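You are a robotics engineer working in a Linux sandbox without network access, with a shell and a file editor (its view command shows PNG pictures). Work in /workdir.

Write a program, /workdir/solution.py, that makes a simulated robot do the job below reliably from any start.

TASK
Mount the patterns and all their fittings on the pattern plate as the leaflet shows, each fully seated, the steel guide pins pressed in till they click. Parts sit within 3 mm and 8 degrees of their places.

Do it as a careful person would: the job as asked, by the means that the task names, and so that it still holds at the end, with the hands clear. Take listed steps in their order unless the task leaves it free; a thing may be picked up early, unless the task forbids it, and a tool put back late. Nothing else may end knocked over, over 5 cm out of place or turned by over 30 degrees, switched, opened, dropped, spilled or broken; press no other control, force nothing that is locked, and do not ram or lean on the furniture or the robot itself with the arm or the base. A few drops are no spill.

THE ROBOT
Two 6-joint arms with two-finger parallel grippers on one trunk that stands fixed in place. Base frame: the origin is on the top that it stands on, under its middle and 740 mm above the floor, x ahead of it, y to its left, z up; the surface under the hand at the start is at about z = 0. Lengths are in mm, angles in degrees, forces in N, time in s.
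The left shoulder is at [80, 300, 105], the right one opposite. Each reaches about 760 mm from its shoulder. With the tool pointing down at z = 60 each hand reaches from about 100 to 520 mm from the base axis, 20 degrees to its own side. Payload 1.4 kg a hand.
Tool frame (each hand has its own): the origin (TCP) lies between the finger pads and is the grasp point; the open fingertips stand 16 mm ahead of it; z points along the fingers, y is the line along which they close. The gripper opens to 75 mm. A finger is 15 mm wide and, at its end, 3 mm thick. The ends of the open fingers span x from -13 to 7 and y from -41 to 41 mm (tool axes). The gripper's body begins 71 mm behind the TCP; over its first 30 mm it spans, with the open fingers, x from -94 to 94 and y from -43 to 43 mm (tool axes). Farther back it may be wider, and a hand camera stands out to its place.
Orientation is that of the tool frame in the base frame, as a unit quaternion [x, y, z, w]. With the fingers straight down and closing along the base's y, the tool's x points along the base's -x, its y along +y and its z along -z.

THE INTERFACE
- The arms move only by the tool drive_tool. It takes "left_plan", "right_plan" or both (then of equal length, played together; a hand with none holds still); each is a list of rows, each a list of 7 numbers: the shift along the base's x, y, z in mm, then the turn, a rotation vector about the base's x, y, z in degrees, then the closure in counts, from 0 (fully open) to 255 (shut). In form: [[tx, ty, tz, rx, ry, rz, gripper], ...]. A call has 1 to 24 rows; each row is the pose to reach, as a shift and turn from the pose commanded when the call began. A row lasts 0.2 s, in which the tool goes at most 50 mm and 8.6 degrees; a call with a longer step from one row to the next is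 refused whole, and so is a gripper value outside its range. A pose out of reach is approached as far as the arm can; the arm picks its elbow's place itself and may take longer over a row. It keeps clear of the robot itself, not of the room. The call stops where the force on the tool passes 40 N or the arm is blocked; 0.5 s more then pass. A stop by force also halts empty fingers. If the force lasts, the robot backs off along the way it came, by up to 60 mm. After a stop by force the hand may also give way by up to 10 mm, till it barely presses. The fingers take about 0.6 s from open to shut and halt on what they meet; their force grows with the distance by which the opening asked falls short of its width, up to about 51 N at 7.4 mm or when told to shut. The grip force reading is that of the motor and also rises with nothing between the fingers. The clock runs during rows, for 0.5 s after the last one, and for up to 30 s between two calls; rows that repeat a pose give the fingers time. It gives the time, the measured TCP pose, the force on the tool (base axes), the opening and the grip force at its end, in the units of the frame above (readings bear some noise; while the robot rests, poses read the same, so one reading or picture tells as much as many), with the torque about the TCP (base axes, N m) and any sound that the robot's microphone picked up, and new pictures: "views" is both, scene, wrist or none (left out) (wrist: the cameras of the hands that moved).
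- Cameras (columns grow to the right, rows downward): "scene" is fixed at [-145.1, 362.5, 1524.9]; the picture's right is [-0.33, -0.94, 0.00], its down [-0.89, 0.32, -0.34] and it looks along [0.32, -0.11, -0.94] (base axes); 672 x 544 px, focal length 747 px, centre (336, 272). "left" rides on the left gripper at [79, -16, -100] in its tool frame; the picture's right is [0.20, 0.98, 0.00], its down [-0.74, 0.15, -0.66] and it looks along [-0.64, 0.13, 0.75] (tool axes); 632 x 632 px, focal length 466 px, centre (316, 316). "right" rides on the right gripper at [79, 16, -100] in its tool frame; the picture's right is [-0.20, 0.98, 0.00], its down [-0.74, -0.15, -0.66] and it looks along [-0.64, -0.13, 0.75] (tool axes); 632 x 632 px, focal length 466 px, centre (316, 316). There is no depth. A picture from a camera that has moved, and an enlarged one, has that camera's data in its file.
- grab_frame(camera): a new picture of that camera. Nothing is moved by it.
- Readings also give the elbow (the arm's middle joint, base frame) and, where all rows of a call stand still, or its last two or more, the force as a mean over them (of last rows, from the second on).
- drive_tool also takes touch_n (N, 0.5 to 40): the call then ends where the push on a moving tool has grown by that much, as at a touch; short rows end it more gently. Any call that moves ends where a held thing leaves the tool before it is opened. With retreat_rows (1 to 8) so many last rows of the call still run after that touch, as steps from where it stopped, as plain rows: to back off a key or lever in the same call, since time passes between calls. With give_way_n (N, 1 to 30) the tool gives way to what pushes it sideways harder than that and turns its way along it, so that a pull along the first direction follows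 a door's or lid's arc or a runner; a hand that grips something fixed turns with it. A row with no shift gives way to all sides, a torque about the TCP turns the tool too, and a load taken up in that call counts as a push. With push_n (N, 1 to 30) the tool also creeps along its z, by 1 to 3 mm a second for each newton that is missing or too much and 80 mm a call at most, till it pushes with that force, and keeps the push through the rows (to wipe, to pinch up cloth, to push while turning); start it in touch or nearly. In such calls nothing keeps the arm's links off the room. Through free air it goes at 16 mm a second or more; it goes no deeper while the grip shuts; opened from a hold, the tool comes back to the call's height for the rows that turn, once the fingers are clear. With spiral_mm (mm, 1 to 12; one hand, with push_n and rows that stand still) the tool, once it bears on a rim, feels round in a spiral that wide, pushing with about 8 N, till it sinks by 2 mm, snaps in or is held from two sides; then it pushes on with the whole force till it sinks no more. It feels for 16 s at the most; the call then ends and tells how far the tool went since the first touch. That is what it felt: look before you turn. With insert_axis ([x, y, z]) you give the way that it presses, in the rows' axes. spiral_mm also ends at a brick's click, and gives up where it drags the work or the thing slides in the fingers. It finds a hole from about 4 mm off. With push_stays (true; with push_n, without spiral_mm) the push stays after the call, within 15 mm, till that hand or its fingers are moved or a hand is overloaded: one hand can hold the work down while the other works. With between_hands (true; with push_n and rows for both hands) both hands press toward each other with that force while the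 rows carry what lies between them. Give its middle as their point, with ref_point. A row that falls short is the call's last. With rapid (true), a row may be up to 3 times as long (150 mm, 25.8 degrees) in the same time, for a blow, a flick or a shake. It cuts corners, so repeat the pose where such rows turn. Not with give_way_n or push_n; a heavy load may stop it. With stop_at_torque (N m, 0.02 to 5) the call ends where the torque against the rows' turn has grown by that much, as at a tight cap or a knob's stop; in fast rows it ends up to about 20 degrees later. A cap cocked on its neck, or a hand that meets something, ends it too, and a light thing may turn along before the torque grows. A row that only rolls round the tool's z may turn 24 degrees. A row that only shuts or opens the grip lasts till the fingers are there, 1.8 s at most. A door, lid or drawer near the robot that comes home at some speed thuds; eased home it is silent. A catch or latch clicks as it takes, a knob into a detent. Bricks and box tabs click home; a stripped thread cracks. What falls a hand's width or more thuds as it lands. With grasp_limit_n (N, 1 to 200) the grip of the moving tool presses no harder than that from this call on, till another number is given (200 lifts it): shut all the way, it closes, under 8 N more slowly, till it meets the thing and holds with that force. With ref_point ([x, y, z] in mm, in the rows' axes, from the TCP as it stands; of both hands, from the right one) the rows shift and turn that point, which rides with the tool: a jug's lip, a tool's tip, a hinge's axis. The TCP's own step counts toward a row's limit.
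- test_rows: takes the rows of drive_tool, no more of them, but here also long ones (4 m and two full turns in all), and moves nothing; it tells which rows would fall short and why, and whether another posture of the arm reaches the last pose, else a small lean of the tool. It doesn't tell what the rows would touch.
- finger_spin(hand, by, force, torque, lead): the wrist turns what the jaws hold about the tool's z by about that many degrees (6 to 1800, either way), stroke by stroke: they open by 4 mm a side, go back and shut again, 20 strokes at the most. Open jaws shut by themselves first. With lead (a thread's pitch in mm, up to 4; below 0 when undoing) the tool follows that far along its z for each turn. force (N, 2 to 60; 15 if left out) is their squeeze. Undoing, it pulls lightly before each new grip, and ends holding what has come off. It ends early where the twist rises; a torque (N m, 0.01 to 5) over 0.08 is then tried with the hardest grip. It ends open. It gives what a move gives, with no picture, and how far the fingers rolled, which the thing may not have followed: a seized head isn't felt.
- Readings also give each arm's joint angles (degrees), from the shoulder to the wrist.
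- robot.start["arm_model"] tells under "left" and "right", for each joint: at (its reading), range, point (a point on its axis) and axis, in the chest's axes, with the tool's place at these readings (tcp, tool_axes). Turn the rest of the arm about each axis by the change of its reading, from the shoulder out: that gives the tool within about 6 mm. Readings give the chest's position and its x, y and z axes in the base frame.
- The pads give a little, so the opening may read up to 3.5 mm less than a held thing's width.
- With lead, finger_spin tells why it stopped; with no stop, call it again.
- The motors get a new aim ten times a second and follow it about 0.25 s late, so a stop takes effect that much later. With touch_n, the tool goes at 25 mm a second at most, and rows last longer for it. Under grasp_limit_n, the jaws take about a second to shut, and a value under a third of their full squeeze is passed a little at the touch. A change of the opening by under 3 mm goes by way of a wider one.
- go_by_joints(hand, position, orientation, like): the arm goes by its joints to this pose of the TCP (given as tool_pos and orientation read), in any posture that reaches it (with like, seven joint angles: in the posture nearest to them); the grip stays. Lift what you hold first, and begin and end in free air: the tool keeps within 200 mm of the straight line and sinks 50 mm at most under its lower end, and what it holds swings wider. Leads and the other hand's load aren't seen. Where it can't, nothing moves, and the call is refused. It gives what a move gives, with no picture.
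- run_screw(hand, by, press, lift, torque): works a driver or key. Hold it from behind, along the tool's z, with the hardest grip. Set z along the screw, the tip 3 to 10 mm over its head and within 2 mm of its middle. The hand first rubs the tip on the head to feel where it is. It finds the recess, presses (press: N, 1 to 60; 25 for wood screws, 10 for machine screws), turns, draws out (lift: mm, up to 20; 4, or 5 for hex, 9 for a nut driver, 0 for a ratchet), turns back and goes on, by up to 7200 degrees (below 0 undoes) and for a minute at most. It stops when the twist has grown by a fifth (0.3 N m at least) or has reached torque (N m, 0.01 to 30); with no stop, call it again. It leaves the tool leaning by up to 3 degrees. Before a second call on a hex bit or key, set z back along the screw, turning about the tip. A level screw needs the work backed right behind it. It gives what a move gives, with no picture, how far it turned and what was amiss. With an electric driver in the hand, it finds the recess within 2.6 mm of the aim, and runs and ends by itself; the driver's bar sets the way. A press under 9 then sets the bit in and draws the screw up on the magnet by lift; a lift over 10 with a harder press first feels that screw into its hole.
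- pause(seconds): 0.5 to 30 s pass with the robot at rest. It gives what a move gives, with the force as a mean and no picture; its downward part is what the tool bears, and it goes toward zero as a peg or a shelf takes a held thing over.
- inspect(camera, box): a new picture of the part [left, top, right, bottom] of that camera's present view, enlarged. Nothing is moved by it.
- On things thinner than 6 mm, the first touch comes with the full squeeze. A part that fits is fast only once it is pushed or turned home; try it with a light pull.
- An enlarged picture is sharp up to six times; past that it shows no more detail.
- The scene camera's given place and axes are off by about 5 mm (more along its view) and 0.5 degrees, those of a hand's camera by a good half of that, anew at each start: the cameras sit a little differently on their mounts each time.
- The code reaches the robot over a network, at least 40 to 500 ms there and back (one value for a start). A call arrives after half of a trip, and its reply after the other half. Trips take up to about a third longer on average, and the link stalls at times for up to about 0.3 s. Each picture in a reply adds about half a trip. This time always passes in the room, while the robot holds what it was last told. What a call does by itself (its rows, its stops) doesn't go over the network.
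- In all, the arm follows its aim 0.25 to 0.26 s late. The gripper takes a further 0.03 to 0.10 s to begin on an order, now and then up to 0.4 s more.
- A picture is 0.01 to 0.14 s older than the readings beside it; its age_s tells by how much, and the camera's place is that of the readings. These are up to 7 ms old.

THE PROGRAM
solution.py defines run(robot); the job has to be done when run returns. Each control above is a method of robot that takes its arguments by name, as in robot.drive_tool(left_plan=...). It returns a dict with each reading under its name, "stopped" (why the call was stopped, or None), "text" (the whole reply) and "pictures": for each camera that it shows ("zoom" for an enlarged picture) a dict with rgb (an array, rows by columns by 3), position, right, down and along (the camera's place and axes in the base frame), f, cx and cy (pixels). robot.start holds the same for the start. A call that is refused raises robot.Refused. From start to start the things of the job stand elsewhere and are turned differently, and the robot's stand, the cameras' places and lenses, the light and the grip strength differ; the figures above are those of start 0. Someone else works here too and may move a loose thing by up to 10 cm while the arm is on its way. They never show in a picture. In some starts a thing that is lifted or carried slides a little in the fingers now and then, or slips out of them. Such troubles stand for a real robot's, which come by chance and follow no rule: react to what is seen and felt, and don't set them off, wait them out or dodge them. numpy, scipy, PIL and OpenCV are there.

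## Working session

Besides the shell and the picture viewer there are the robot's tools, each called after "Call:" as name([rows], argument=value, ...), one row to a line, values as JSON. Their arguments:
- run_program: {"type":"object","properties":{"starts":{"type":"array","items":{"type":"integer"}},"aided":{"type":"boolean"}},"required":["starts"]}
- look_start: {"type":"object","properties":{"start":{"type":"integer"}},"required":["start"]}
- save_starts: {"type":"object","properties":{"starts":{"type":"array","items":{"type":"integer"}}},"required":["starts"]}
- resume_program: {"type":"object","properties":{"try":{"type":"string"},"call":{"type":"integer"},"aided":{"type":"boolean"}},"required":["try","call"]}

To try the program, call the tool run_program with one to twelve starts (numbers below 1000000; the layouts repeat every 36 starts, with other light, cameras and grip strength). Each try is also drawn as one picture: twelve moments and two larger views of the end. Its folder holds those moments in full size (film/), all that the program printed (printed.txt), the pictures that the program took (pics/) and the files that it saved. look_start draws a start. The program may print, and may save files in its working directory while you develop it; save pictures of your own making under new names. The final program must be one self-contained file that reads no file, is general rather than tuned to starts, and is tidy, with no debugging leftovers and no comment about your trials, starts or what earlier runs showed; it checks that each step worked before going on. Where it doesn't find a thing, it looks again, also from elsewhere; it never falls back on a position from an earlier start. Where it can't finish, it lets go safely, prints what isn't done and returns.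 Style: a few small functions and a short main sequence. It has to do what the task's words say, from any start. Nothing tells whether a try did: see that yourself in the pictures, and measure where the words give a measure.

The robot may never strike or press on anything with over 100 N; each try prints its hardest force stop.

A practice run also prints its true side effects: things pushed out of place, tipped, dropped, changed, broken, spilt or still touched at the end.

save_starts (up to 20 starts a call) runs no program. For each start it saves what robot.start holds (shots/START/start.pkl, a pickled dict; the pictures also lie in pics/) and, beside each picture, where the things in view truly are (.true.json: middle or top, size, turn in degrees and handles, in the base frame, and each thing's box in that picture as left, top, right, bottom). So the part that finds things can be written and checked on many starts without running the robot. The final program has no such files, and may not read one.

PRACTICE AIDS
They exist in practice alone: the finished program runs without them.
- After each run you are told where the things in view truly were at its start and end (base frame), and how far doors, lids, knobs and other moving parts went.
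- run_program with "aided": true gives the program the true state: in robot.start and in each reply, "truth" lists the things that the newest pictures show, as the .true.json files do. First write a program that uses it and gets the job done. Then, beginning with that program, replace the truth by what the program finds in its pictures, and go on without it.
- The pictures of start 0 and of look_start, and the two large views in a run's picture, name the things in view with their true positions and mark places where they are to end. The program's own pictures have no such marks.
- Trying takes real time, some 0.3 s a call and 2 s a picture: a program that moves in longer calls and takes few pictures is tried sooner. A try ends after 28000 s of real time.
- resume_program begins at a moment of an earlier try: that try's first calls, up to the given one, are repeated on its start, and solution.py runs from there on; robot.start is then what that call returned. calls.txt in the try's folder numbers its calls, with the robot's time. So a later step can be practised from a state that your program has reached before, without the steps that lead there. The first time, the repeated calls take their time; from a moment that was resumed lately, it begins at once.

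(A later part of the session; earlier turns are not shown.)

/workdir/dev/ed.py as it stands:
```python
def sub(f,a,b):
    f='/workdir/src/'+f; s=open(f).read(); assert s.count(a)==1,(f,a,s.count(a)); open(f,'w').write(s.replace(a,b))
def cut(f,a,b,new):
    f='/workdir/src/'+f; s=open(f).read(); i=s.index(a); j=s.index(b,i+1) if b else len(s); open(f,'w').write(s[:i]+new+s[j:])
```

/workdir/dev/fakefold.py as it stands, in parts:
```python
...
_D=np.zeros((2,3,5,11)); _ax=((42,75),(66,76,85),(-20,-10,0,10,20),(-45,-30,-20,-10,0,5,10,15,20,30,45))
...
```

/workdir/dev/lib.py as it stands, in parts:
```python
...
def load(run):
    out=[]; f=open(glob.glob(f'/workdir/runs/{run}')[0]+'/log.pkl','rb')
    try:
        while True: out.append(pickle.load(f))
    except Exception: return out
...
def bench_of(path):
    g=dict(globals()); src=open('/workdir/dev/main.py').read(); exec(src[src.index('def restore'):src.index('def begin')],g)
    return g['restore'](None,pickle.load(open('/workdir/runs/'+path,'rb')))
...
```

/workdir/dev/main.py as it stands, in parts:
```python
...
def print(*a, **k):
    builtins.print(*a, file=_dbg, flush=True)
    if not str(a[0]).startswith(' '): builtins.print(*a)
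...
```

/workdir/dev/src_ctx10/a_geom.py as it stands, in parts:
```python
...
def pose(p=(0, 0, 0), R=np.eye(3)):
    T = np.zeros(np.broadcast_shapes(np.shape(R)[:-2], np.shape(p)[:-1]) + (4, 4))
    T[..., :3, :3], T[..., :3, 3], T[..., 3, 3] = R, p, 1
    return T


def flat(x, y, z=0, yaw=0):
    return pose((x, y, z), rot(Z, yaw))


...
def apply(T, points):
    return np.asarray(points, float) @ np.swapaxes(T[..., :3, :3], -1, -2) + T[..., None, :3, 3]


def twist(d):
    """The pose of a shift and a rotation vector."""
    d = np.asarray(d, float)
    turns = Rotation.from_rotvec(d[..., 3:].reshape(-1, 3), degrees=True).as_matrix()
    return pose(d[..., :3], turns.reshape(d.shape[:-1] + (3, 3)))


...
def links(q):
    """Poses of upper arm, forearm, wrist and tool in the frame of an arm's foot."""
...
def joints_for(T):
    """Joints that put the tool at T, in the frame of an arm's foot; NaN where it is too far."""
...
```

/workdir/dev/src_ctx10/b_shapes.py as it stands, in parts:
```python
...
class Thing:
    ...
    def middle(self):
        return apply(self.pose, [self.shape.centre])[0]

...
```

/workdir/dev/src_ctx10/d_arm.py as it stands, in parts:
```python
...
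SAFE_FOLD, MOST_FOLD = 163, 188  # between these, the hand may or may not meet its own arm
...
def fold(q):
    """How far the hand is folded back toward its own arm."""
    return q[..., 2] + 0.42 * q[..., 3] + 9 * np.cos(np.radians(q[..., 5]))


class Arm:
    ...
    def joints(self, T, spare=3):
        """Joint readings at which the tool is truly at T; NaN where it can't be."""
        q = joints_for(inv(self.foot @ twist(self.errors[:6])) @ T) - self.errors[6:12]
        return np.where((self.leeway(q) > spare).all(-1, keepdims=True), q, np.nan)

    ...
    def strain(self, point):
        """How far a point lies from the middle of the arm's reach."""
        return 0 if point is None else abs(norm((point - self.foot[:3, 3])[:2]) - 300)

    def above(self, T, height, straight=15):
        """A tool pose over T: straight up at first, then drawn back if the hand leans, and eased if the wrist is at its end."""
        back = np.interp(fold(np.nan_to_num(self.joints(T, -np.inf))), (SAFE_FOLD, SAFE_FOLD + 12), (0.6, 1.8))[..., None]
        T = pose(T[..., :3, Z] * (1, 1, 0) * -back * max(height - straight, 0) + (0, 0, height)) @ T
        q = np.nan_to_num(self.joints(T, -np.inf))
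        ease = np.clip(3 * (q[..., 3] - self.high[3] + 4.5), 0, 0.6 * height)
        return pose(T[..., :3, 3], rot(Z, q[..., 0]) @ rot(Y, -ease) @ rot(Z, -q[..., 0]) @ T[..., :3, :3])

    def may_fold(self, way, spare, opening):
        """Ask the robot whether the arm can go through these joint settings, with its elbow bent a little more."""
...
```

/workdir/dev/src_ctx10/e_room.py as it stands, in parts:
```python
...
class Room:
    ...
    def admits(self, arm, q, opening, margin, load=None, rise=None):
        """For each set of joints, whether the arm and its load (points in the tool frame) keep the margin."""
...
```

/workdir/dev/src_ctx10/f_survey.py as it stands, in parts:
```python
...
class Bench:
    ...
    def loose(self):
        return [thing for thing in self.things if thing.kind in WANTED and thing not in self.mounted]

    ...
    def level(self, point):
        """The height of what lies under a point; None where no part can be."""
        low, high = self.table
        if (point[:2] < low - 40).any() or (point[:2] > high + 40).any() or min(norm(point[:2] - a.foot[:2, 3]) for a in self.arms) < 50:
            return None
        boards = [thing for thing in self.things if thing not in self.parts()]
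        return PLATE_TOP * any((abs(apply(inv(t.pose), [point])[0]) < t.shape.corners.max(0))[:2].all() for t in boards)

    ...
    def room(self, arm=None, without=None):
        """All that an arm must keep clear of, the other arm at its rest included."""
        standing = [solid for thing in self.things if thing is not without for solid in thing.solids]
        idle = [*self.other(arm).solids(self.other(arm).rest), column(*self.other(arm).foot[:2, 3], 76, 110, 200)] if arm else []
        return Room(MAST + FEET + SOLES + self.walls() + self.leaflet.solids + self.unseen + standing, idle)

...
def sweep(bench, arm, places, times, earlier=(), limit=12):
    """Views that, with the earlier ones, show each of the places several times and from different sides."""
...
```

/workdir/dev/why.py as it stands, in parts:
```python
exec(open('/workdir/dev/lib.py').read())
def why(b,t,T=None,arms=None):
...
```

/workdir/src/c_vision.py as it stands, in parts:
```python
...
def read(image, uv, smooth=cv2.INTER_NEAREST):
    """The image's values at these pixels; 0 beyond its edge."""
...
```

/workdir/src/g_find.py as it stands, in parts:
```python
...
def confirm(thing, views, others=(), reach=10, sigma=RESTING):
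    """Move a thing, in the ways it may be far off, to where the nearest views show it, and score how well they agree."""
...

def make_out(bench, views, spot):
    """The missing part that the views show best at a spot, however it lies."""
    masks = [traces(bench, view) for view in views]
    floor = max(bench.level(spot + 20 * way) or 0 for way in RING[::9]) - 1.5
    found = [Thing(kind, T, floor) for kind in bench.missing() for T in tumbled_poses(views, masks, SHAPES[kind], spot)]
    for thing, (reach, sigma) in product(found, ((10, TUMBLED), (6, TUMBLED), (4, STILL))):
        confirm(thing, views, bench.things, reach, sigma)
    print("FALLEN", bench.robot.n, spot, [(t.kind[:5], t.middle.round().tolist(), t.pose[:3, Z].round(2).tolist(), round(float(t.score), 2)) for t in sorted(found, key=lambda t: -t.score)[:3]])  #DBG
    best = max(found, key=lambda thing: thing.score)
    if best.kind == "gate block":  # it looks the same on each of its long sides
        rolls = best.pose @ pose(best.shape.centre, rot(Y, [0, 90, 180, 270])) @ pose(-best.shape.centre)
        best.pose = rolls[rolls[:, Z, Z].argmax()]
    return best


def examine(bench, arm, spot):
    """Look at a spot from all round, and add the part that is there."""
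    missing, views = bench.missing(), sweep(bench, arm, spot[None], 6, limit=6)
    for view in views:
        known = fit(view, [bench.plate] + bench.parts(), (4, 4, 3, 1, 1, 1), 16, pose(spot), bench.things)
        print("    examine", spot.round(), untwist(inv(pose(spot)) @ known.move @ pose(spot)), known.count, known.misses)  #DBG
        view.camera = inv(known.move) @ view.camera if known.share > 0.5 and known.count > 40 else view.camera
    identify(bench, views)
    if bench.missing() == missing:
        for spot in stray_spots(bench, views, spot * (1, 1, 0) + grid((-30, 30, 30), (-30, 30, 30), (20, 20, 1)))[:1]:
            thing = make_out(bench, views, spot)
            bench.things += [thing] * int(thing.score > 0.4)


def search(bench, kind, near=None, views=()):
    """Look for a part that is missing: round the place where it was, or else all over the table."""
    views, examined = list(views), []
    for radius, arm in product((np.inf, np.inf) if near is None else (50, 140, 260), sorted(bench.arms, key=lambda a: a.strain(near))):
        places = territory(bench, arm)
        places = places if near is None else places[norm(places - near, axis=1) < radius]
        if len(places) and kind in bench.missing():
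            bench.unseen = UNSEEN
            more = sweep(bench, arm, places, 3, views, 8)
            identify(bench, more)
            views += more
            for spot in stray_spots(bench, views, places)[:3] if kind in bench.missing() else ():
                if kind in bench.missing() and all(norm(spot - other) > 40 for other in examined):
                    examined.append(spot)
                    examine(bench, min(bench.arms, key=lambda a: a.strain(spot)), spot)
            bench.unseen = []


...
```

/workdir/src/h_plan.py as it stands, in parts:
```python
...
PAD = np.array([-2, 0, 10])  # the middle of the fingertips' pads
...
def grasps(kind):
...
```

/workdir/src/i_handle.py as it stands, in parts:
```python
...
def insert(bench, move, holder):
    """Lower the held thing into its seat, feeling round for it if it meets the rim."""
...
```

```bash
cd /workdir && cat > /tmp/e.py <<'E'
import sys; sys.path.insert(0,'/workdir/dev')
from ed import *
cut('g_find.py','def make_out','    masks = [traces','''def make_out(bench, views, spot):
    """The missing part that the views show best at a spot, however it lies."""
    standing = [confirm(Thing(kind, flat(*spot[:2], bench.level(spot) or 0)), views, bench.things, 16) for kind in bench.missing()]
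    best = max((confirm(thing, views, bench.things, 6) for thing in standing), key=lambda thing: thing.score)
    if best.score > 0.75:
        return best
''')
sub('g_find.py','''def examine(bench, arm, spot):
    """Look at a spot from all round, and add the part that is there."""
    missing, views = bench.missing(), sweep(bench, arm, spot[None], 6, limit=6)
''','''def examine(bench, spot):
    """Look at a spot from all round, and add the part that is there."""
    missing, views = bench.missing(), []
    for arm in sorted(bench.arms, key=lambda arm: arm.strain(spot)):
        views += sweep(bench, arm, spot[None], 6, limit=6) if len(views) < 4 else []
''')
sub('g_find.py','examine(bench, min(bench.arms, key=lambda a: a.strain(spot)), spot)','examine(bench, spot)')
E
python3 /tmp/e.py; grep -n "examine(" src/*.py; dev/d.sh 043_start20 | grep -v 'examine\|  rub\|  slide\|  low ' | awk '/FAILURE 1138/{f=1} f' | head -70; ls runs/043_start20/snap*
```

```text
src/g_find.py:217:def examine(bench, spot):
src/g_find.py:247:                    examine(bench, spot)
FAILURE 1138 riser pin no hand can take it
    spots []
    spots []
    spots []
    spots []
    spots []
    spots []
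    spots [(4, [5.0, -85.0, 16.0])]
FAILURE 1237 riser pin it is nowhere to be seen
    spots []
    spots []
    new core print [ -17.  -242.1   15.5] 0.74 1.0
    spots []
    spots [(8, [110.0, -245.0, 12.0]), (4, [10.0, -90.0, 12.0])]
FAILURE 1317 riser pin it is nowhere to be seen
    spots []
    spots [(18, [0.0, -86.0, 19.0]), (8, [305.0, -405.0, 10.0])]
    new riser pin [ -11.7 -261.3   31. ] 0.8 1.0
FAILURE 1521 riser pin no hand can take it
    spots []
    spots [(82, [-21.0, -257.0, 35.0])]
    spots []
    spots [(82, [-21.0, -257.0, 35.0]), (3, [10.0, -90.0, 8.0])]
    new riser pin [ -11.5 -260.6   31. ] 0.8 1.0
FAILURE 1712 riser pin no hand can take it
    spots []
    spots []
    spots [(8, [10.0, -90.0, 20.0])]
    spots []
    spots []
    spots []
    spots []
    spots [(28, [94.0, -394.0, 16.0]), (28, [341.0, -70.0, 19.0]), (2, [10.0, -90.0, 16.0])]
    spots []
    spots []
FAILURE 1839 riser pin it is nowhere to be seen
    spots []
    spots []
    spots []
    new riser pin [ -11.7 -259.8   31. ] 0.79 1.0
FAILURE 2070 riser pin no hand can take it
    spots []
    spots []
    spots [(73, [-2.0, -249.0, 39.0])]
    spots []
    spots []
    spots []
    spots []
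    spots []
    new riser pin [ -10.4 -260.3   31. ] 0.88 1.0
FAILURE 2330 riser pin no hand can take it
A riser pin could not be mounted: no hand can take it; it is nowhere to be seen.
    spots []
    spots []
    spots [(26, [8.0, -244.0, 36.0])]
    spots []
    spots []
  guide pin [ 15. -73.  32.] up 1.0 right c6.5 w16.0 tilt -20 pad [-3. -3. 35.] final True [341. -39.] call 2369 q [ 125.  -14.  141.   52.   18. -101.]
    take [ 0.2  0.1  1.8  0.1 -0.  -0.1] 0.93 [-1.3  1.  -0.   0.   0.   1.4]
    grip 14.7 16.0 [-0.2  0.7  0.4 -0.1  0.3  0. ] [0.5, 0.2, -0.3]
    holder [ 0.  -0.1  0.   0.  -0.  -0. ] 1.0 60
    holder [ 0.1 -0.   0.  -0.  -0.  -0. ] 1.0 44
     pressed [ 0.5  1.5  5.4  1.  -0.3 -0.1]
   press 6 [ 0.5  0.8  3.6  0.5 -0.1  0.2] [-1.1, -0.8, 5.4] None
   press 9 [-0.1  0.7  2.7  0.5 -0.5  0.2] [3.1, 1.3, 9.8] None
   press 12 [-0.1  0.1 -1.9 -0.2 -0.4  0. ] [0.5, -0.2, 10.0] snap
   peck 2405 12 (0, 0) 12 [-0.1  1.7 -0.5  0.7 -0.2  0.4] [-0.9, -1.0, -0.3]
   check 2411 guide pin [ 0.7  0.4  0.4 -0.4 -0.3 -0. ] 0.4 50 8
  guide pin [ 303. -422.   32.] up 1.0 right c10.3 w16.0 tilt 0 pad [ 0.  0. 33.] final False [ 232. -106.] call 2456 q [-36.   2. 122.  59.  -1.  93.]
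    take [-0.3 -0.3 -1.2 -0.3  0.1  0.3] 0.97 [-2.3 -1.3  0.   0.   0.   1.1]
runs/043_start20/snap_1016.pkl
runs/043_start20/snap_142.pkl
runs/043_start20/snap_221.pkl
runs/043_start20/snap_2330.pkl
runs/043_start20/snap_2411.pkl
runs/043_start20/snap_2572.pkl
runs/043_start20/snap_258.pkl
runs/043_start20/snap_2587.pkl
runs/043_start20/snap_2991.pkl
runs/043_start20/snap_302.pkl
runs/043_start20/snap_398.pkl
runs/043_start20/snap_434.pkl
runs/043_start20/snap_491.pkl
runs/043_start20/snap_661.pkl
runs/043_start20/snap_704.pkl
runs/043_start20/snap_741.pkl
runs/043_start20/snap_785.pkl
runs/043_start20/snap_818.pkl
runs/043_start20/snap_869.pkl
runs/043_start20/snap_906.pkl
runs/043_start20/snap_948.pkl
runs/043_start20/snap_986.pkl
```

```bash
cd /workdir && cat dev/why.py dev/fakefold.py; cat > /tmp/a.py <<'E'
import sys; sys.path.insert(0,'/workdir/dev')
exec(open('/workdir/dev/lib.py').read())
L=load('043_start20')
T=[(n,kw,r) for n,name,kw,r in L if name=='test_rows' and 1016<n<1140]
print(len(T), Counter(r['text'][:150] for n,kw,r in T).most_common(8))
print(T[0][2]['text']); print(T[-1][2]['text'])
b=bench_of('043_start20/snap_1016.pkl')
for t in b.loose(): print(t.kind,t.middle.round(1))
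print([a.errors.round(1) for a in b.arms])
E
python3 /tmp/a.py
```

```text
exec(open('/workdir/dev/lib.py').read())
def why(b,t,T=None,arms=None):
    T=t.pose if T is None else T
    G=grasps(t.kind)
    for arm in arms or b.arms:
        room=b.room(arm,t); tools=T@G.tool
        ok=(abs(tools[:,Z,Y])<.55)&(tools[:,Z,Z]<-.5); out=[('all',len(ok)),('dir',ok.sum())]
        q0=arm.joints(tools,-90); out.append(('ik',(ok&~np.isnan(q0[:,0])).sum()))
        lee=np.nan_to_num(arm.leeway(q0),nan=-99); k=np.argsort(-np.where(ok,lee.min(1),-99))[:3]
        for h in (0,15,hover_height(replace(t,pose=T))):
            q=arm.joints(arm.above(tools,h),3); ok&=~np.isnan(q[:,0]); out.append((f'h{h}',ok.sum()))
        q=arm.joints(tools,3); pre=ok.copy()
        for name,pick in (('tips',0),('rest',1)):
            for o in set(G.opening):
                m=ok&(G.opening==o)
                if m.any(): ok[m]=room.clear(apply(arm.tool(q[m]),gripper_probes(o)[pick]),2+2*pick,1 if pick==0 else None)
            out.append((name,ok.sum()))
        if ok.any(): ok[ok]=room.clear(np.concatenate(arm.solids(q[ok])[-4:],-2),4)
        out.append(('arm',ok.sum())); out.append(('fold',(ok&(fold(q)<SAFE_FOLD)).sum()))
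        print(arm.name,' '.join(f'{a}={n}' for a,n in out))
        if lee.min(1)[k[0]]>-20:
            for i in k: print('   best leeway',q0[i].round(),lee[i].round(),'pad',apply(G.hold[i],[PAD])[0].round(),'lean',np.degrees(np.arccos(-tools[i,Z,Z])).round(),G.askew[i])
        for i in np.flatnonzero(pre)[:0]: print(q[i].round())
import re
from scipy.interpolate import RegularGridInterpolator
_D=np.zeros((2,3,5,11)); _ax=((42,75),(66,76,85),(-20,-10,0,10,20),(-45,-30,-20,-10,0,5,10,15,20,30,45))
for o,q3,q4,q5,q,text in pickle.load(open('/workdir/runs/042_start0/probe.pkl','rb')):
    m=re.search(r'row ([\d, ]+)\((.*?);',text); k=int(m.group(1).split(',')[0])-5 if m else 19
    _D[_ax[0].index(o),_ax[1].index(q3),_ax[2].index(q4),_ax[3].index(q5)]=167.4+k
_I=RegularGridInterpolator(_ax,_D); ASKED=[0]
def _may_fold(self,way,spare,opening=75):
    ASKED[0]+=1; s=-self.side
    P=np.c_[np.full(len(way),opening),way[:,3],s*way[:,4],s*way[:,5]].clip([a[0] for a in _ax],[a[-1] for a in _ax])
    return bool((fold(way)+spare<_I(P)).all())
Arm.may_fold=_may_fold
120 [('every row is in reach', 16), ("right hand would fall short: row 19, 20, 21 (row 19: the arm would meet the robot's body; short by 6.0 mm and 1.0 degrees; no clear posture reaches th", 4), ("right hand would fall short: row 19, 20, 21 (row 19: the arm would meet the robot's body; short by 19.0 mm and 4.0 degrees; no clear posture reaches t", 3), ("right hand would fall short: row 19, 20, 21 (row 19: the arm would meet the robot's body; short by 9.0 mm and 2.0 degrees; no clear posture reaches th", 3), ("right hand would fall short: row 19, 20, 21 (row 19: the arm would meet the robot's body; short by 5.0 mm and 1.0 degrees; no clear posture reaches th", 3), ("right hand would fall short: row 19, 20, 21 (row 19: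 the arm would meet the robot's body; short by 14.0 mm and 3.0 degrees; no clear posture reaches t", 3), ("right hand would fall short: row 19, 20, 21 (row 19: the arm would meet the robot's body; short by 27.0 mm and 6.0 degrees; no clear posture reaches t", 3), ("right hand would fall short: row 19, 20, 21 (row 19: the arm would meet the robot's body; short by 26.0 mm and 6.0 degrees; no clear posture reaches t", 3)]
right hand would fall short: row 19, 20, 21 (row 19: the arm would meet the robot's body; short by 6.0 mm and 1.0 degrees; no clear posture reaches the last pose from here)
right hand would fall short: row 19, 20, 21 (row 19: the arm would meet the robot's body; short by 18.0 mm and 4.0 degrees; no clear posture reaches the last pose from here)
guide pin [ 302.7 -422.3   32. ]
riser pin [ -29.8 -290.8   14.3]
guide pin [ 15.2 -72.9  32. ]
riser pin [ -10.2 -262.    31. ]
[array([ 2.6,  1.6, -3.7,  0.2, -1.3,  0.7,  0. ,  0.9, -0.6, -0.6,  0.2,  0.9, -2.7,  3.4, -4.7, -0.4, -0.2,  0. ]), array([-2.6, -1.6,  2.5, -0.1, -0.6,  1. ,  0. ,  0.5, -0.2, -3.1,  1.7,  3. , -1.4, -0. ,  2.6,  0.3, -0. ,  0.1])]
```

```bash
cd /workdir && cat src/i_handle.py
```

```text
# ---------------------------------------------------------------- handling

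SLIDES = twist([(x, 0, z, 0, turn, 0) for turn, x, z in product((0, -14, 14), (0, -7, 7), (0, 7, -6))])
FEELERS = [(0, 0), (1.2, 0), (-1.2, 0), (0, 1.2), (0, -1.2), (3, 0), (-3, 0)]  # along and across the hand


def hover(bench, arm, poses):
    """Go to the first of some poses that the arm can reach with room to spare."""
    room, load = bench.room(arm, arm.held), arm.held and apply(arm.hold, arm.held.shape.probes)
    q = arm.joints(np.array(poses), 1)
    q[[fold(setting) > SAFE_FOLD and not arm.may_fold(setting[None], 0.5, arm.opening) for setting in q]] = np.nan
    worth = sum(2 * room.admits(arm, q, arm.opening, margin, load) for margin in (3, 10)) + ~np.isnan(q[:, 0]) + (q[:, 2] > 38)
    if not worth.any():
        raise Failure("it is out of reach")
    bench.travel(arm, q[worth.argmax()], room)


def approach(bench, thing, move):
    """Bring the open hand over a thing, and measure where the tool has to go to take it."""
    arm, planned, low = move.arm, thing.pose, hover_height(thing)
    grasp = move.grasp.tool
    over = arm.joints(arm.above(planned @ grasp, low)[None], 0)
    roomy = fold(over) < SAFE_FOLD and bench.room(arm).admits(arm, over, WIDE_OPEN, 6)
    arm.opening = WIDE_OPEN if roomy else move.grasp.opening
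    for heights in ((low + 50, low + 25, low), (low,)):
        hover(bench, arm, [arm.above(thing.pose @ grasp, height) for height in heights])
        view = bench.look(arm)
        observe(bench, view, thing)
        if thing not in bench.things or norm(thing.corners - apply(planned, thing.shape.corners), axis=1).max() > 14:
            raise Failure("it is not where it was")
    found = best_fit(view, thing, sight_shifts(view, thing, (2, 6, -1.5), (5, -5)), (5, 5, 5, 0.5, 0.5, 4), 12, others=bench.things)
    print("    take", untwist(inv(pose(thing.middle)) @ found.move @ pose(thing.middle)), round(found.share, 2), gap(planned, thing.pose))  #DBG
    if found.share < 0.4:
        bench.forget(thing, thing.middle)
        raise Failure("it can't be made out")
    return found.move @ thing.pose @ grasp


def take(bench, thing, move):
    arm, grasp, low = move.arm, move.grasp, hover_height(thing)
    T = approach(bench, thing, move)
    arm.opening = grasp.opening
    arm.glide(arm.above(T, low - 25))
    arm.settle(arm.above(T, low - 25), 3)
    arm.glide(arm.above(T, 10))
    arm.settle(T, 1.3)
    arm.taken = arm.hold = inv(arm.tool()) @ T @ inv(grasp.hold)
    arm.grip(0)
    print("    grip", arm.width, grasp.width, gap(T, arm.tool()), arm.reply[arm.name + "_wrist_force"])  #DBG
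    if arm.width < 6 or abs(arm.width - grasp.width + 1) > 3.5:
        let_go(arm, grasp.opening, low)
        raise Failure("the fingers missed it")
    arm.held, arm.proof, thing.floor = thing, 0, -10
    arm.glide(arm.above(T, 15), arm.above(T, low))
    sight_held(bench, bench.look(arm))


def let_go(arm, opening, height):
    T, arm.held = arm.tool(), None
    arm.grip(min(opening, WIDE_OPEN))
    arm.glide(arm.above(T, 15), arm.above(T, height))


def unmoved(bench, view):
    """Whether the held thing has been seen before, and much of its outline is still in the same place."""
    arm = view.arm
    return arm.proof and best_fit(view, arm.held, [arm.tool() @ arm.hold @ inv(arm.held.pose)], [0.1] * 6, 2, others=bench.things).share > 0.6


def sight_held(bench, view):
    """Measure how the thing lies in the hand; it may have slid since it was taken."""
    arm, thing = view.arm, view.arm.held
    axes, thing.pose = arm.tool() @ pose(PAD), arm.tool() @ arm.taken
    found = best_fit(view, thing, sight_shifts(view, thing, (0, 3, -3)), (2, 1.5, 2, 1.5, 4, 2), 12, axes, bench.things)
    print("    held", untwist(inv(axes) @ found.move @ axes), found.count, found.misses)  #DBG
    if found.misses > 5 + found.count / 6:
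        slides, turn = (SLIDES[:9], 3) if thing.shape.peg else (SLIDES, 8)
        slid = best_fit(view, thing, axes @ slides @ inv(axes), (4, 2, 4, 2, turn, 4), 16, axes, bench.things)
        print("   slid?", bench.robot.n, untwist(inv(axes) @ slid.move @ axes), found.count, found.misses, slid.count, slid.misses)  #DBG
        if slid.share > max(found.share + 0.15, 0.7) and slid.count > found.count + 6 and not unmoved(bench, view):
            found, arm.taken, arm.proof = slid, inv(arm.tool()) @ slid.move @ thing.pose, 0
    if found.share > 0.55 and found.count > 0.7 * arm.proof:
        arm.hold, arm.proof = inv(arm.tool()) @ found.move @ thing.pose, max(found.count, arm.proof)
    thing.pose = arm.tool() @ arm.hold
    return found.misses < 15 + 2 * found.count


def sight_assembly(bench, view, point):
    """The move from where the plate and its parts are thought to be to where this view has them, if it does."""
    axes = pose(point)
    found = fit(view, bench.mounted, (8, 8, 5, 1, 1, 1.5), 20, axes, bench.things)
    print("    plate", untwist(inv(axes) @ found.move @ axes), round(found.share, 2), found.count, np.sqrt(np.diag(found.spread)))  #DBG
    return found.move if found.share > 0.4 else None


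def sight_mounted(bench, view, shift, thing, sigma, reach):
    """Fit a thing on the plate in a view that has the plate moved by shift; its move is told without that shift."""
    others = [replace(t, pose=shift @ t.pose) if t in bench.mounted else t for t in bench.things if t is not thing]
    seen = replace(thing, pose=shift @ thing.pose, floor=thing.floor + (shift @ thing.pose - thing.pose)[Z, 3])
    found = fit(view, [seen], sigma, reach, others=others)
    return replace(found, move=inv(shift) @ found.move @ shift)


def line_up(bench, arm, target, holder):
    """Look, and work out the tool pose at which the held thing is at its target."""
    view = bench.look(arm)
    if not sight_held(bench, view):
        raise Failure("it can't be made out in the hand")
    shift = sight_assembly(bench, view, target[:3, 3])
    if shift is None:
        raise Failure("the plate can't be made out")
    if holder is not bench.plate:
        found = sight_mounted(bench, view, shift, holder, (0.7, 0.7, 0.3, 0.2, 0.2, 0.5), 5)
        print("    holder", gap(holder.pose, found.move @ holder.pose), round(found.share, 2), found.count)  #DBG
        target = found.move @ target if found.share > 0.5 else target
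    return shift @ target @ inv(arm.hold)


def seat_depth(thing):
    return thing.shape.peg or PLATE_TOP - RECESS_FLOOR


def clearances(bench, arm, target):
    """How high over its target the held thing just passes its neighbours, and how high it and the hand are well clear of them."""
    room, points = Room([solid for t in bench.mounted for solid in t.solids]), apply(target, arm.held.shape.probes)
    hand = apply(target @ inv(arm.hold), np.vstack(gripper_probes(arm.width)))
    return -room.headroom(points, 3, 0), -room.headroom(np.vstack([points, hand]), 10, 0)


def press_home(arm, T, point):
    """Push a guide pin ever harder, and tell whether it clicked."""
    for force in (6, 9, 12, 15, 18, 22, 26):
        arm.creep(arm.pressing(T, point, force), 4, 4, 4)
        clicked = any(sound in str(arm.reply.get("heard")) for sound in ("snap", "click"))
        print("   press", force, gap(T, arm.tool()), arm.reply[arm.name + "_wrist_force"], arm.reply.get("heard"))  #DBG
        if clicked or (force > 10 and gap(T, arm.tool())[Z] > 5):
            break
    arm.creep(arm.pressing(T, point, 2), 6, 4, 4)
    return clicked


def slide_in(arm, T):
    """Dip a corner of a runner bar's free end into the groove, lay the bar down, and push it in till its eye drops."""
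    seat = T @ arm.hold
    over, dipped, swept, laid, pushed = seat @ twist(
        [(3.5, 2.5, 14.5, 4, -4, 0), (3.5, 2.5, 7, 4, -4, 0), (3.5, -3.5, 5, 4, -4, 0), (3.5, 0, 3, 0, -2.7, 0), (-4.5, 0, 1.5, 0, -1.5, 0)]) @ inv(arm.hold)
    arm.settle(over, 0.8, 2)
    for step in (dipped, swept, *(arm.pressing(step, seat[:3, 3], 1.2) for step in (laid, pushed))):
        arm.creep(step, 12, 12, 3)
        print("      slide", untwist(inv(seat) @ arm.tool() @ arm.hold))  #DBG


def rub(arm, T, way, height):
    """Move a thing that has met a rim to and fro on it, pressing lightly, and on down to a height over T."""
    stuck = gap(T, arm.tool())[Z]
    for reach, z in zip((3.5, -3.5, 1.5, 0), np.linspace(stuck - 3, min(height, stuck - 4), 4)):
        arm.creep(pose(reach * way + (0, 0, z)) @ T, 10, 10, 3 if reach else 6)
        print("      rub", reach, round(z, 1), (rot(Z, -yaw_of(T)) @ gap(T, arm.tool())[:3]))  #DBG


def lower(arm, T, first, last):
    """Bring the tool down by stages from one height over T to another, and tell whether it got there."""
    for height in np.linspace(first, last, 1 + int(np.ceil((first - last) / 7.5))):
        arm.creep(lifted(T, height), 10, 8, 6)
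        print("      low", round(height, 1), (rot(Z, -yaw_of(T)) @ gap(T, arm.tool())[:3]))  #DBG
        for way in rot(Z, yaw_of(T)).T[:2]:
            if gap(T, arm.tool())[Z] > height + 2:
                rub(arm, T, way, height)
        if gap(T, arm.tool())[Z] > height + 4:
            return False
    return True


def push_in(arm, T, entry):
    """Try once to put the held thing into its seat, where the tool is at T."""
    thing, point = arm.held, (T @ arm.hold)[:3, 3]
    sliding, catch = thing.kind == "runner bar" and entry < seat_depth(thing) + 2, 8 * (thing.kind == "guide pin")
    if sliding:
        slide_in(arm, T)
    else:
        arm.settle(lifted(T, entry + 2.5), 0.8, 2)
    if not lower(arm, T, 0 if sliding else entry - 4, catch):
        return False
    arm.creep(arm.pressing(T, point, 2), 4, 4, 6)
    print("     pressed", gap(T, arm.tool()))  #DBG
    proud = gap(T, arm.tool())[Z]
    return proud < 8.5 and press_home(arm, T, point) if catch else proud < 3.2


def insert(bench, move, holder):
    """Lower the held thing into its seat, feeling round for it if it meets the rim."""
    arm, thing, target = move.arm, move.arm.held, move.target
    entry, clear = clearances(bench, arm, target)
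    thing.floor = target[Z, 3] + seat_depth(thing) + 1.5
    hover(bench, arm, [arm.above(target @ inv(arm.hold), clear + extra, clear + 6) for extra in (30, 45, 65, 18, 10)])
    T = line_up(bench, arm, target, holder)
    arm.glide(lifted(T, clear + 6))
    if clear > entry + 4:
        arm.settle(lifted(T, clear + 6), 2)
        T = line_up(bench, arm, target, holder)
        arm.creep(lifted(T, entry + 6), 16, 16, 4)
    for ahead, aside in FEELERS:
        arm.settle(lifted(T, entry + 6), 4)
        T = line_up(bench, arm, target, holder)
        T = pose(rot(Z, yaw_of(T)) @ (ahead, aside, 0)) @ T
        if push_in(arm, T, entry):
            print("   peck", bench.robot.n, round(entry), (ahead, aside), round(clear), gap(T, arm.tool()), arm.reply[arm.name + "_wrist_force"])  #DBG
            return
        print("   peck", bench.robot.n, round(entry), (ahead, aside), round(clear), gap(T, arm.tool()), arm.reply[arm.name + "_wrist_force"])  #DBG
        arm.creep(lifted(T, entry + 3), 6, 2, 6)
    raise Failure("it does not go into its seat")


def close_views(bench, arm, thing, count=3):
    """Views of a thing from places that show it well."""
    room = bench.room(arm)
    stops = viewpoints(arm, room, [thing.middle], 170, 300, 3000)
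    stops = stops[np.argsort(norm(stops - arm.q, axis=1))[:40]]
    worth = [showing(arm.blank_view(q), thing, bench.things) for q in stops]
    yield from views_from(bench, arm, room, stops[np.argsort(worth)[::-1][:count]])


def seated(bench, thing, views, needed=1):
    """Whether a thing is in its seat; views are taken until enough of them clearly show it there."""
    errors = []
    for view in views:
        shift = sight_assembly(bench, view, thing.middle)
        found = shift is not None and sight_mounted(bench, view, shift, thing, (3, 3, 3, 2, 2, 2), 16)
        if found and found.count + found.misses > 7:
            off = apply(found.move, thing.corners) - thing.corners
            rise = off[:, Z].max() - min(off[:, Z].min(), 0)
            errors.append(max(rise, norm(off.mean(0)[:2]) - 0.7) if found.share > 0.5 else 6)
            print("   check", bench.robot.n, thing.kind, untwist(inv(thing.pose) @ found.move @ thing.pose), np.round(errors[-1], 1), found.count, found.misses)  #DBG
            if len(errors) >= needed and np.median(errors) < 1.5:
                return True
    return np.median(errors) < 3 if errors else needed == 1


def mount(bench, move, holder):
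    arm, thing = move.arm, move.arm.held
    insert(bench, move, holder)
    arm.creep(arm.pressing(arm.tool(), move.target[:3, 3], 1), 2, 0, 4)
    thing.pose = move.target
    let_go(arm, move.grasp.width + SPARE, hover_height(thing))
    arm.grip(WIDE_OPEN)
    if not seated(bench, thing, chain([bench.look(arm)], close_views(bench, arm, thing))):
        bench.forget(thing, thing.middle)
        raise Failure("it does not sit in its seat")
    bench.mounted.append(thing)


def set_down(bench, arm, target):
    """Stand the held thing on the table."""
    thing = arm.held
    thing.floor = -10
    hover(bench, arm, [arm.above(target @ inv(arm.hold), height) for height in (HOVER, 60, 80, 30)])
    sight_held(bench, bench.look(arm))
    T = target @ inv(arm.hold)
    arm.glide(arm.above(T, 12))
    arm.settle(arm.above(T, 12), 3)
    for height in (0, -4, -8, -12):
        arm.creep(lifted(T, height), 8)
        print("      down", height, gap(T, arm.tool()), arm.reply[arm.name + "_wrist_force"])  #DBG
        if gap(T, arm.tool())[Z] > height + 2.5:
            break
    arm.creep(lifted(arm.tool(), -1), 2, 0, 4)
    thing.pose = target
    let_go(arm, arm.width + SPARE, hover_height(thing))
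```

```bash
cd /workdir && cat > /tmp/a.py <<'E'
import sys; sys.path.insert(0,'/workdir/dev')
exec(open('/workdir/dev/lib.py').read())
import re
L=load('043_start20')
b=bench_of('043_start20/snap_1016.pkl'); a=b.arms[1]
for n,name,kw,r in L:
    if name=='test_rows' and 1016<n<1140:
        rows=np.array(kw.get('right_plan') or kw['left_plan']); T0=links(a.aim)[3]
        T=pose(T0[:3,3]+rows[-1,:3],twist(rows[-1,:6])[:3,:3]@T0[:3,:3]); q=joints_for(T)
        m=re.search(r'row ([\d, ]+)\(.*?: (.*?); short by ([\d.]+) mm and ([\d.]+)',r['text'])
        if n%2==0 or not m: print(n,list(kw)[0][0],q.round(),round(fold(q),1),round(75-rows[0,6]/3.4),m.groups() if m else r['text'][:60])
E
python3 /tmp/a.py | sed 's/the arm would meet the robot.s body/B/'
```

```text
1020 r [ 53.  -1. 137.  78.  -5.   2.] 179.1 42 ('20, 21 ', "B", '28.0', '18.0')
1022 r [ 53. -12. 141.  76.  -2.  -3.] 181.5 42 ('19, 20, 21 ', "B", '19.0', '4.0')
1024 r [ 53.  10. 133.  81.  -2.  -3.] 176.3 42 ('20, 21 ', "B", '36.0', '17.0')
1026 r [ 53.  10. 134.  81.  -5.   1.] 176.7 42 ('20, 21 ', "B", '21.0', '11.0')
1028 r [ 53. -13. 142.  76.  -6.   9.] 182.6 42 ('19, 20, 21 ', "B", '6.0', '1.0')
1030 r [ 53.  11. 133.  81.   2.  -7.] 175.7 42 ('20, 21 ', "B", '35.0', '17.0')
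1032 r [ 53.  16. 130.  83.  -2.  -3.] 174.3 42 ('20, 21 ', "B", '24.0', '11.0')
1034 r [ 53.  16. 131.  83.  -5.   0.] 174.7 42 ('20, 21 ', "B", '12.0', '6.0')
1036 r [ 53. -24. 145.  74.  -3.   4.] 184.7 42 ('19, 20, 21 ', "B", '9.0', '2.0')
1038 r [ 53. -25. 145.  74.  -5.  12.] 185.2 42 ('19, 20, 21 ', "B", '20.0', '5.0')
1040 r [ 53. -27. 146.  74.  -6.  20.] 186.1 42 ('19, 20, 21 ', "B", '32.0', '8.0')
1042 r [ 53. -13. 142.  76.   3. -15.] 182.3 42 ('19, 20, 21 ', "B", '14.0', '3.0')
1044 r [ 53. -25. 145.  74.   1. -18.] 185.0 42 ('19, 20, 21 ', "B", '26.0', '6.0')
1046 r [ 53.  -8. 146.  74. -15.  20.] 185.6 42 ('19, 20, 21 ', "B", '27.0', '6.0')
1048 r [ 53.  -1. 136.  78.  -5.   2.] 177.9 42 ('20, 21 ', "B", '19.0', '12.0')
1050 r [ 53. -12. 139.  76.  -2.  -3.] 180.3 42 ('19, 20, 21 ', "B", '11.0', '3.0')
1052 r [ 53.  10. 132.  81.  -2.  -3.] 175.1 42 ('20, 21 ', "B", '29.0', '14.0')
1054 r [ 53.  10. 132.  81.  -5.   1.] 175.5 42 ('20, 21 ', "B", '13.0', '7.0')
1056 r [ 53. -13. 141.  76.  -6.   9.] 181.4 42 ('20, 21 ', "B", '39.0', '16.0')
1058 r [ 53.  11. 131.  81.   2.  -7.] 174.5 42 ('20, 21 ', "B", '27.0', '13.0')
1060 r [ 53.  16. 129.  83.  -2.  -3.] 173.1 42 ('20, 21 ', "B", '17.0', '8.0')
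1062 r [ 53.  16. 130.  83.  -5.   0.] 173.5 42 ('20, 21 ', "B", '3.0', '1.0')
1064 r [ 53. -24. 144.  74.  -3.   4.] 183.5 42 ('20, 21 ', "B", '37.0', '10.0')
1066 r [ 53. -25. 144.  74.  -5.  12.] 184.0 42 ('19, 20, 21 ', "B", '15.0', '3.0')
1068 r [ 53. -27. 145.  74.  -6.  20.] 184.9 42 ('19, 20, 21 ', "B", '27.0', '6.0')
1070 r [ 53. -13. 141.  76.   3. -15.] 181.1 42 ('19, 20, 21 ', "B", '6.0', '1.0')
1072 r [ 53. -25. 144.  74.   1. -18.] 183.8 42 ('19, 20, 21 ', "B", '19.0', '4.0')
1074 r [ 53.  -8. 145.  74. -15.  20.] 184.4 42 ('19, 20, 21 ', "B", '22.0', '5.0')
1076 r [ 53.  -1. 135.  78.  -5.   2.] 176.7 42 ('20, 21 ', "B", '9.0', '5.0')
1078 r [ 53. -12. 138.  76.  -2.  -3.] 179.1 42 ('19, 20, 21 ', "B", '4.0', '1.0')
1080 r [ 53.  10. 131.  81.  -2.  -3.] 173.9 42 ('20, 21 ', "B", '21.0', '10.0')
1082 r [ 53.  10. 131.  81.  -5.   1.] 174.3 42 ('20, 21 ', "B", '5.0', '3.0')
1084 r [ 53. -13. 139.  76.  -6.   9.] 180.2 42 ('20, 21 ', "B", '32.0', '13.0')
1086 r [ 53.  11. 130.  81.   2.  -7.] 173.3 42 ('20, 21 ', "B", '19.0', '9.0')
1088 r [ 53.  15. 129.  83.  -2.  -3.] 172.8 42 ('20, 21 ', "B", '15.0', '6.0')
1090 r [ 53. -14. 140.  76.  -8.  15.] 180.6 42 ('19, 20, 21 ', "B", '5.0', '1.0')
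1092 r [ 53. -24. 142.  74.  -3.   4.] 182.3 42 ('20, 21 ', "B", '30.0', '8.0')
1094 r [ 53.  16. 128.  83.   2.  -7.] 172.3 42 ('20, 21 ', "B", '12.0', '6.0')
1096 r [ 53.  -6. 139.  77. -13.  16.] 180.4 42 ('19, 20, 21 ', "B", '5.0', '1.0')
1098 r [ 53.  -2. 136.  78.   4. -13.] 177.5 42 ('20, 21 ', "B", '28.0', '17.0')
1100 r [ 53. -17. 142.  76. -10.  20.] 182.4 42 ('19, 20, 21 ', "B", '17.0', '4.0')
1102 r [ 53.   9. 132.  81.   5. -11.] 175.2 42 ('20, 21 ', "B", '19.0', '9.0')
1104 r [ 53.  14. 131.  82.   5. -10.] 174.1 42 ('20, 21 ', "B", '19.0', '8.0')
1105 l [64. 79. 76. 57. 22. -5.] 108.9 42 every row is in reach
1106 l [52. 85. 63. 71.  6. 24.] 100.7 42 every row is in reach
1107 l [60. 82. 69. 65. 17.  5.] 104.7 42 every row is in reach
1108 l [56. 84. 64. 69. 11. 15.] 101.7 42 every row is in reach
1109 l [41. 73. 83. 52. -4. 46.] 111.0 42 every row is in reach
1110 l [ 69.  67.  99.  33.  21. -22.] 120.7 42 every row is in reach
1111 l [46. 75. 79. 55.  1. 35.] 109.4 42 every row is in reach
1112 l [65. 70. 91. 41. 18. -9.] 116.8 42 every row is in reach
1114 r [ 53.  -4. 142.  75. -13.  15.] 182.5 38 ('19, 20, 21 ', "B", '11.0', '3.0')
1116 r [ 53.  -7. 145.  74. -15.  20.] 185.2 38 ('19, 20, 21 ', "B", '26.0', '6.0')
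1118 r [ 53. -21. 146.  73.  -9.  23.] 184.6 38 ('19, 20, 21 ', "B", '26.0', '6.0')
1120 r [ 53.  -1. 139.  75. -10.  11.] 179.2 38 ('20, 21 ', "B", '32.0', '15.0')
1122 r [ 53. -19. 144.  72.  -7.  16.] 183.1 38 ('19, 20, 21 ', "B", '14.0', '3.0')
1124 r [ 53.  -4. 140.  75. -13.  15.] 180.1 38 ('20, 21 ', "B", '44.0', '18.0')
1126 r [ 53.  -7. 143.  74. -15.  20.] 182.8 38 ('19, 20, 21 ', "B", '15.0', '4.0')
1128 l [64. 79. 76. 57. 22. -5.] 108.9 42 every row is in reach
1129 l [52. 85. 63. 71.  6. 24.] 100.7 42 every row is in reach
1130 l [60. 82. 69. 65. 17.  5.] 104.7 42 every row is in reach
1131 l [56. 84. 64. 69. 11. 15.] 101.7 42 every row is in reach
1132 l [41. 73. 83. 52. -4. 46.] 111.0 42 every row is in reach
1133 l [ 69.  67.  99.  33.  21. -22.] 120.7 42 every row is in reach
1134 l [46. 75. 79. 55.  1. 35.] 109.4 42 every row is in reach
1135 l [65. 70. 91. 41. 18. -9.] 116.8 42 every row is in reach
1136 r [ 53.  -5. 150.  66.  14. -31.] 185.8 46 ('19, 20, 21 ', "B", '30.0', '7.0')
1138 r [ 53.  -5. 148.  66.  14. -31.] 183.4 46 ('19, 20, 21 ', "B", '18.0', '4.0')
```

```bash
cd /workdir && cat > /tmp/a.py <<'E'
import sys; sys.path.insert(0,'/workdir/dev')
exec(open('/workdir/dev/lib.py').read()); exec(open('/workdir/dev/fakefold.py').read())
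print(_D[0,:,1:4].round())
b=bench_of('043_start20/snap_1016.pkl'); a=b.arms[1]
t=b.loose()[3]; G=grasps(t.kind); tools=t.pose@G.tool
q=a.joints(tools,1.5); ok=~np.isnan(q[:,0]); room=b.room(a,t)
for k in np.flatnonzero(ok)[np.argsort(fold(q[ok]))][:14]:
    print(q[k].round(),fold(q[k]).round(1),apply(G.hold[k],[PAD])[0].round(),'tilt',np.degrees(np.arccos(-tools[k,Z,Z])).round(),[fold(a.joints(a.above(tools[k],h,s),0)).round(1) for s in (15,0) for h in (10,15,45)],room.admits(a,q[k][None],42,2,rise=1),a.may_fold(q[k][None],0,42))
E
python3 /tmp/a.py | sed 's/np.float64//g'
```

```text
[[[178. 171. 169. 169. 172. 176. 181. 181. 181. 180. 179.]
  [178. 174. 170. 169. 170. 172. 175. 180. 181. 180. 178.]
  [179. 180. 172. 170. 169. 170. 172. 174. 179. 181. 179.]]

 [[175. 174. 173. 171. 175. 179. 179. 178. 178. 177. 177.]
  [175. 176. 174. 172. 172. 176. 178. 178. 177. 176. 175.]
  [177. 178. 177. 173. 171. 173. 175. 178. 180. 178. 176.]]

 [[171. 173. 174. 172. 174. 174. 174. 174. 174. 175. 177.]
  [172. 172. 172. 173. 173. 174. 174. 173. 172. 172. 172.]
  [177. 176. 174. 174. 172. 174. 175. 175. 176. 174. 171.]]]
[148.  34. 123.  85.  -2.  -3.] 167.8 [-3.  2. 29.] tilt 60.0 [(169.5), (170.2), (166.9), (167.4), (167.1), (163.7)] [False] True
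[159.  34. 124.  85.   2.  -5.] 168.1 [-4.  1. 29.] tilt 60.0 [(169.8), (170.6), (167.1), (167.7), (167.4), (163.8)] [False] True
[138.  34. 124.  85.  -6.  -1.] 168.2 [-3.  3. 29.] tilt 60.0 [(169.9), (170.6), (167.1), (167.7), (167.4), (163.8)] [False] True
[148.  34. 124.  84.  -2.  -3.] 168.6 [ 0.  0. 29.] tilt 60.0 [(170.3), (171.1), (167.3), (168.1), (167.7), (163.9)] [False] True
[159.  33. 125.  84.   2.  -5.] 169.0 [ 0.  0. 29.] tilt 60.0 [(170.7), (171.4), (167.5), (168.4), (168.0), (164.0)] [False] True
[138.  33. 125.  84.  -6.  -1.] 169.0 [ 0.  0. 29.] tilt 60.0 [(170.7), (171.5), (167.5), (168.5), (168.0), (164.0)] [False] True
[169.  33. 125.  84.   6.  -8.] 169.2 [-4.  0. 29.] tilt 60.0 [(170.9), (171.7), (167.7), (168.7), (168.2), (164.1)] [False] True
[127.  33. 125.  84. -10.   1.] 169.3 [-2.  3. 29.] tilt 60.0 [(171.0), (171.8), (167.7), (168.7), (168.3), (164.1)] [False] True
[148.  33. 125.  84.  -2.  -3.] 169.5 [ 3. -2. 29.] tilt 60.0 [(171.2), (172.0), (167.7), (168.9), (168.4), (164.0)] [False] True
[169.  31. 125.  85.   6.  -8.] 169.8 [-4.  0. 37.] tilt 60.0 [(171.3), (172.0), (nan), (168.9), (168.3), (nan)] [False] True
[159.  33. 126.  83.   2.  -5.] 169.8 [ 4. -1. 29.] tilt 60.0 [(171.6), (172.3), (167.9), (169.2), (168.7), (164.1)] [False] True
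[138.  33. 126.  84.  -6.  -1.] 169.9 [ 3. -3. 29.] tilt 60.0 [(171.6), (172.4), (167.9), (169.2), (168.7), (164.1)] [False] True
[127.  32. 125.  85. -10.   1.] 169.9 [-2.  3. 37.] tilt 60.0 [(171.4), (172.0), (nan), (169.0), (nan), (nan)] [False] True
[169.  32. 126.  83.   6.  -8.] 170.1 [ 0.  0. 29.] tilt 60.0 [(171.8), (172.5), (168.1), (169.4), (168.9), (164.3)] [False] True
```

```bash
cd /workdir && cat > /tmp/e.py <<'E'
import sys; sys.path.insert(0,'/workdir/dev')
from ed import *
cut('d_arm.py','    def above(self, T','        q = np.nan_to_num(self.joints(T, -np.inf))\n        ease','''    def above(self, T, height, straight=15):
        """A tool pose over T: straight up at first, then drawn back if the hand leans, and eased if the wrist is at its end."""
        back = np.interp(fold(np.nan_to_num(self.joints(T, -np.inf))), (SAFE_FOLD, SAFE_FOLD + 12), (0.6, 1.8))
        straight = np.interp(norm(T[..., :2, 3] - self.foot[:2, 3], axis=-1), (92, 102), (0, straight))
        T = pose(T[..., :3, Z] * (1, 1, 0) * -(back * np.maximum(height - straight, 0))[..., None] + (0, 0, height)) @ T
''')
E
python3 /tmp/e.py; dev/d.sh 043_start24 | grep -B12 -A22 'FAILURE'; echo; dev/d.sh 043_start26 | grep -B12 -A12 'FAILURE'
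```

```text
      rub 0 6.5 [ 1.  -1.7  8.3]
      low 8.0 [-0.4  0.1 11.3]
      rub 3.5 8.3 [ 4.1 -0.7 11.5]
      rub -3.5 7.9 [-3.6  0.  11. ]
      rub 1.5 7.6 [2.4 0.3 9.3]
      rub 0 7.3 [ 0.  -0.9  8.9]
     pressed [ 0.7 -0.4  5.3  0.1 -0.7 -0.3]
   press 6 [ 0.1 -0.7  2.3  0.1 -0.3 -0.2] [-0.6, -1.9, 4.9] None
   press 9 [ 0.1 -1.   1.2 -0.1 -0.2 -0.2] [-0.6, -2.2, 6.2] None
   press 12 [-0.  -1.7 -0.5 -0.3 -0.1 -0.3] [-5.0, -4.7, 9.2] None
   press 15 [-1.5 -1.4 -4.6 -0.5  0.3 -0.3] [-1.2, -2.9, 11.5] snap
   peck 842 12 (0, 0) 12 [ 0.9  0.  -2.5 -0.2  0.  -0.3] [-5.9, -6.3, -3.4]
FAILURE 845 guide pin the hand can't reach there
   check 852 guide pin [ 0.1 -0.1 -0.7 -0.4 -0.2  0. ] 0.1 58 1
   check 854 guide pin [ 0.2  0.3 -0.7  0.1 -0.5 -0. ] 0.1 57 0
  guide pin [ 462. -266.   32.] up 1.0 right c6.6 w16.0 tilt 0 pad [ 0.  0. 33.] final False [163. -27.] call 864 q [ 1. 39. 72. 73.  1. 44.]
    take [ 0.6 -0.5 -1.6 -0.1  0.1  0. ] 0.99 [-1.3  1.5  0.   0.   0.  -4. ]
    grip 14.9 16.0 [-0.9  0.4  0.5  0.1 -0.1 -0. ] [-1.5, 0.4, 0.2]
      down 0 [ 0.6 -0.5  0.8  0.1 -0.  -0.1] [0.5, 0.6, -1.2]
      down -4 [-0.4 -1.4 -2.6 -0.1  0.1  0.1] [0.0, -0.6, -0.4]
      down -8 [ 1.7  0.9 -3.   0.4 -0.2 -0.1] [1.8, 2.4, 1.8]
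  guide pin [163. -27.  32.] up 1.0 left c0.3 w16.0 tilt 0 pad [ 0.  0. 33.] final True [273. 384.] call 901 q [-67.  16. 104.  61.  -3. -96.]
    take [ 0.1  0.  -0.   0.1 -0.1  0.4] 0.89 [ 2.1  2.9  0.  -0.   0.   1.3]
    grip 15.0 16.0 [-0.1 -1.1  0.8 -0.1 -0.1  0.2] [0.0, -0.4, 0.2]
    holder [ 0.   0.1  0.1  0.   0.  -0. ] 1.0 48
    holder [-0.   0.1  0.   0.  -0.  -0. ] 0.94 34
      low 8.5 [0.2 0.3 9.4]
      low 8.0 [-0.1  0.6  9.5]
     pressed [ 0.2 -0.4  5.2  0.2 -0.4  0.1]
   press 6 [-0.   0.5  3.8  0.1 -0.5  0.1] [0.4, -1.0, 7.8] None
   press 9 [ 0.4  0.1  1.1  0.1 -0.1 -0. ] [-1.4, 0.2, 8.1] None
   press 12 [ 0.8 -0.3 -0.4 -0.2 -0.1 -0.2] [0.8, 0.5, 9.8] snap
   peck 929 12 (0, 0) 12 [ 0.3  0.6  0.  -0.3 -0.  -0. ] [-0.5, 0.0, -0.4]
   check 935 guide pin [-0.6 -0.2  0.2 -0.5  0.4  0.1] 0.2 54 0
   check 944 runner bar [ 0.7  0.7 -0.6  0.   0.   0.4] 0.3 37 0

  core print [ 187. -192.   16.] up 1.0 left c1.2 w22.0 tilt 20 pad [ 0.  0. 21.] final True [411. 145.] call 652 q [-75.  47.  59.  53.   0.  -1.]
    take [-0.   0.1  2.2 -0.1 -0.   0.1] 0.96 [1.6 2.  0.  0.  0.  0.8]
    grip 20.4 22.0 [-0.1 -0.5  2.2 -0.1  0.2 -0.2] [0.4, 1.3, -0.2]
    holder [ 0.2 -0.1 -0.  -0.   0.  -0. ] 0.89 56
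    holder [ 0.4  0.  -0.  -0.  -0.  -0. ] 0.89 51
      low 7.0 [1.1 0.5 7.4]
      low 0.0 [1.4 0.4 0.2]
     pressed [ 0.7  0.4 -1.2  0.   0.2  0.1]
   peck 673 11 (0, 0) 11 [ 0.7  0.4 -1.2  0.   0.2  0.1] [-1.6, 0.3, 1.0]
   check 679 core print [ 0.2 -0.9 -1.5 -0.3  0.2 -0. ] 0.2 47 4
  core print [  87. -159.   16.] up 1.0 left c1.9 w22.0 tilt -10 pad [ 0.  0. 20.] final True [288. 144.] call 713 q [-77.  50.  56.  76.  11. -75.]
    take [ 0.1  0.  -0.3 -0.2 -0.  -0.2] 0.9 [ 0.5 -1.8  0.   0.   0.  -1. ]
FAILURE 719 core print the hand can't reach there
  core print [  88. -160.   16.] up 1.0 left c2.1 w22.0 tilt 30 pad [ 0.  0. 22.] final True [288. 144.] call 759 q [-84.  26.  94.  30.  12.  21.]
    take [ 0.1  0.2  0.7 -0.1  0.  -0.4] 0.88 [-1.6 -2.   0.   0.   0.   1.7]
    grip 21.1 22.0 [-1.1 -0.4  0.5 -0.2  0.  -0.3] [-0.4, -0.3, -0.8]
    holder [-0.4  0.2  0.1 -0.1 -0.   0. ] 0.98 107
    holder [-0.1 -0.  -0.1 -0.   0.   0.1] 0.99 100
      low 7.0 [0.9 0.3 8.4]
      low 0.0 [1.  0.  1.6]
     pressed [ 0.8 -1.  -0.6 -0.3 -0.3  0. ]
   peck 783 11 (0, 0) 11 [ 0.8 -1.  -0.6 -0.3 -0.3  0. ] [1.3, 0.2, 0.5]
   check 789 core print [ 0.1  0.2 -0.3 -0.1 -0.3  0. ] 0.1 51 4
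  sprue pin [457. -58.  41.] up 1.0 left c2.1 w24.0 tilt 30 pad [ 0.  0. 47.] final True [346. 223.] call 791 q [-42.  43.  64.  43.   2.   3.]
    take [-0.1  0.   1.7 -0.2 -0.1 -0.2] 1.0 [-1.7 -0.3 -0.   0.   0.  -0.9]
```

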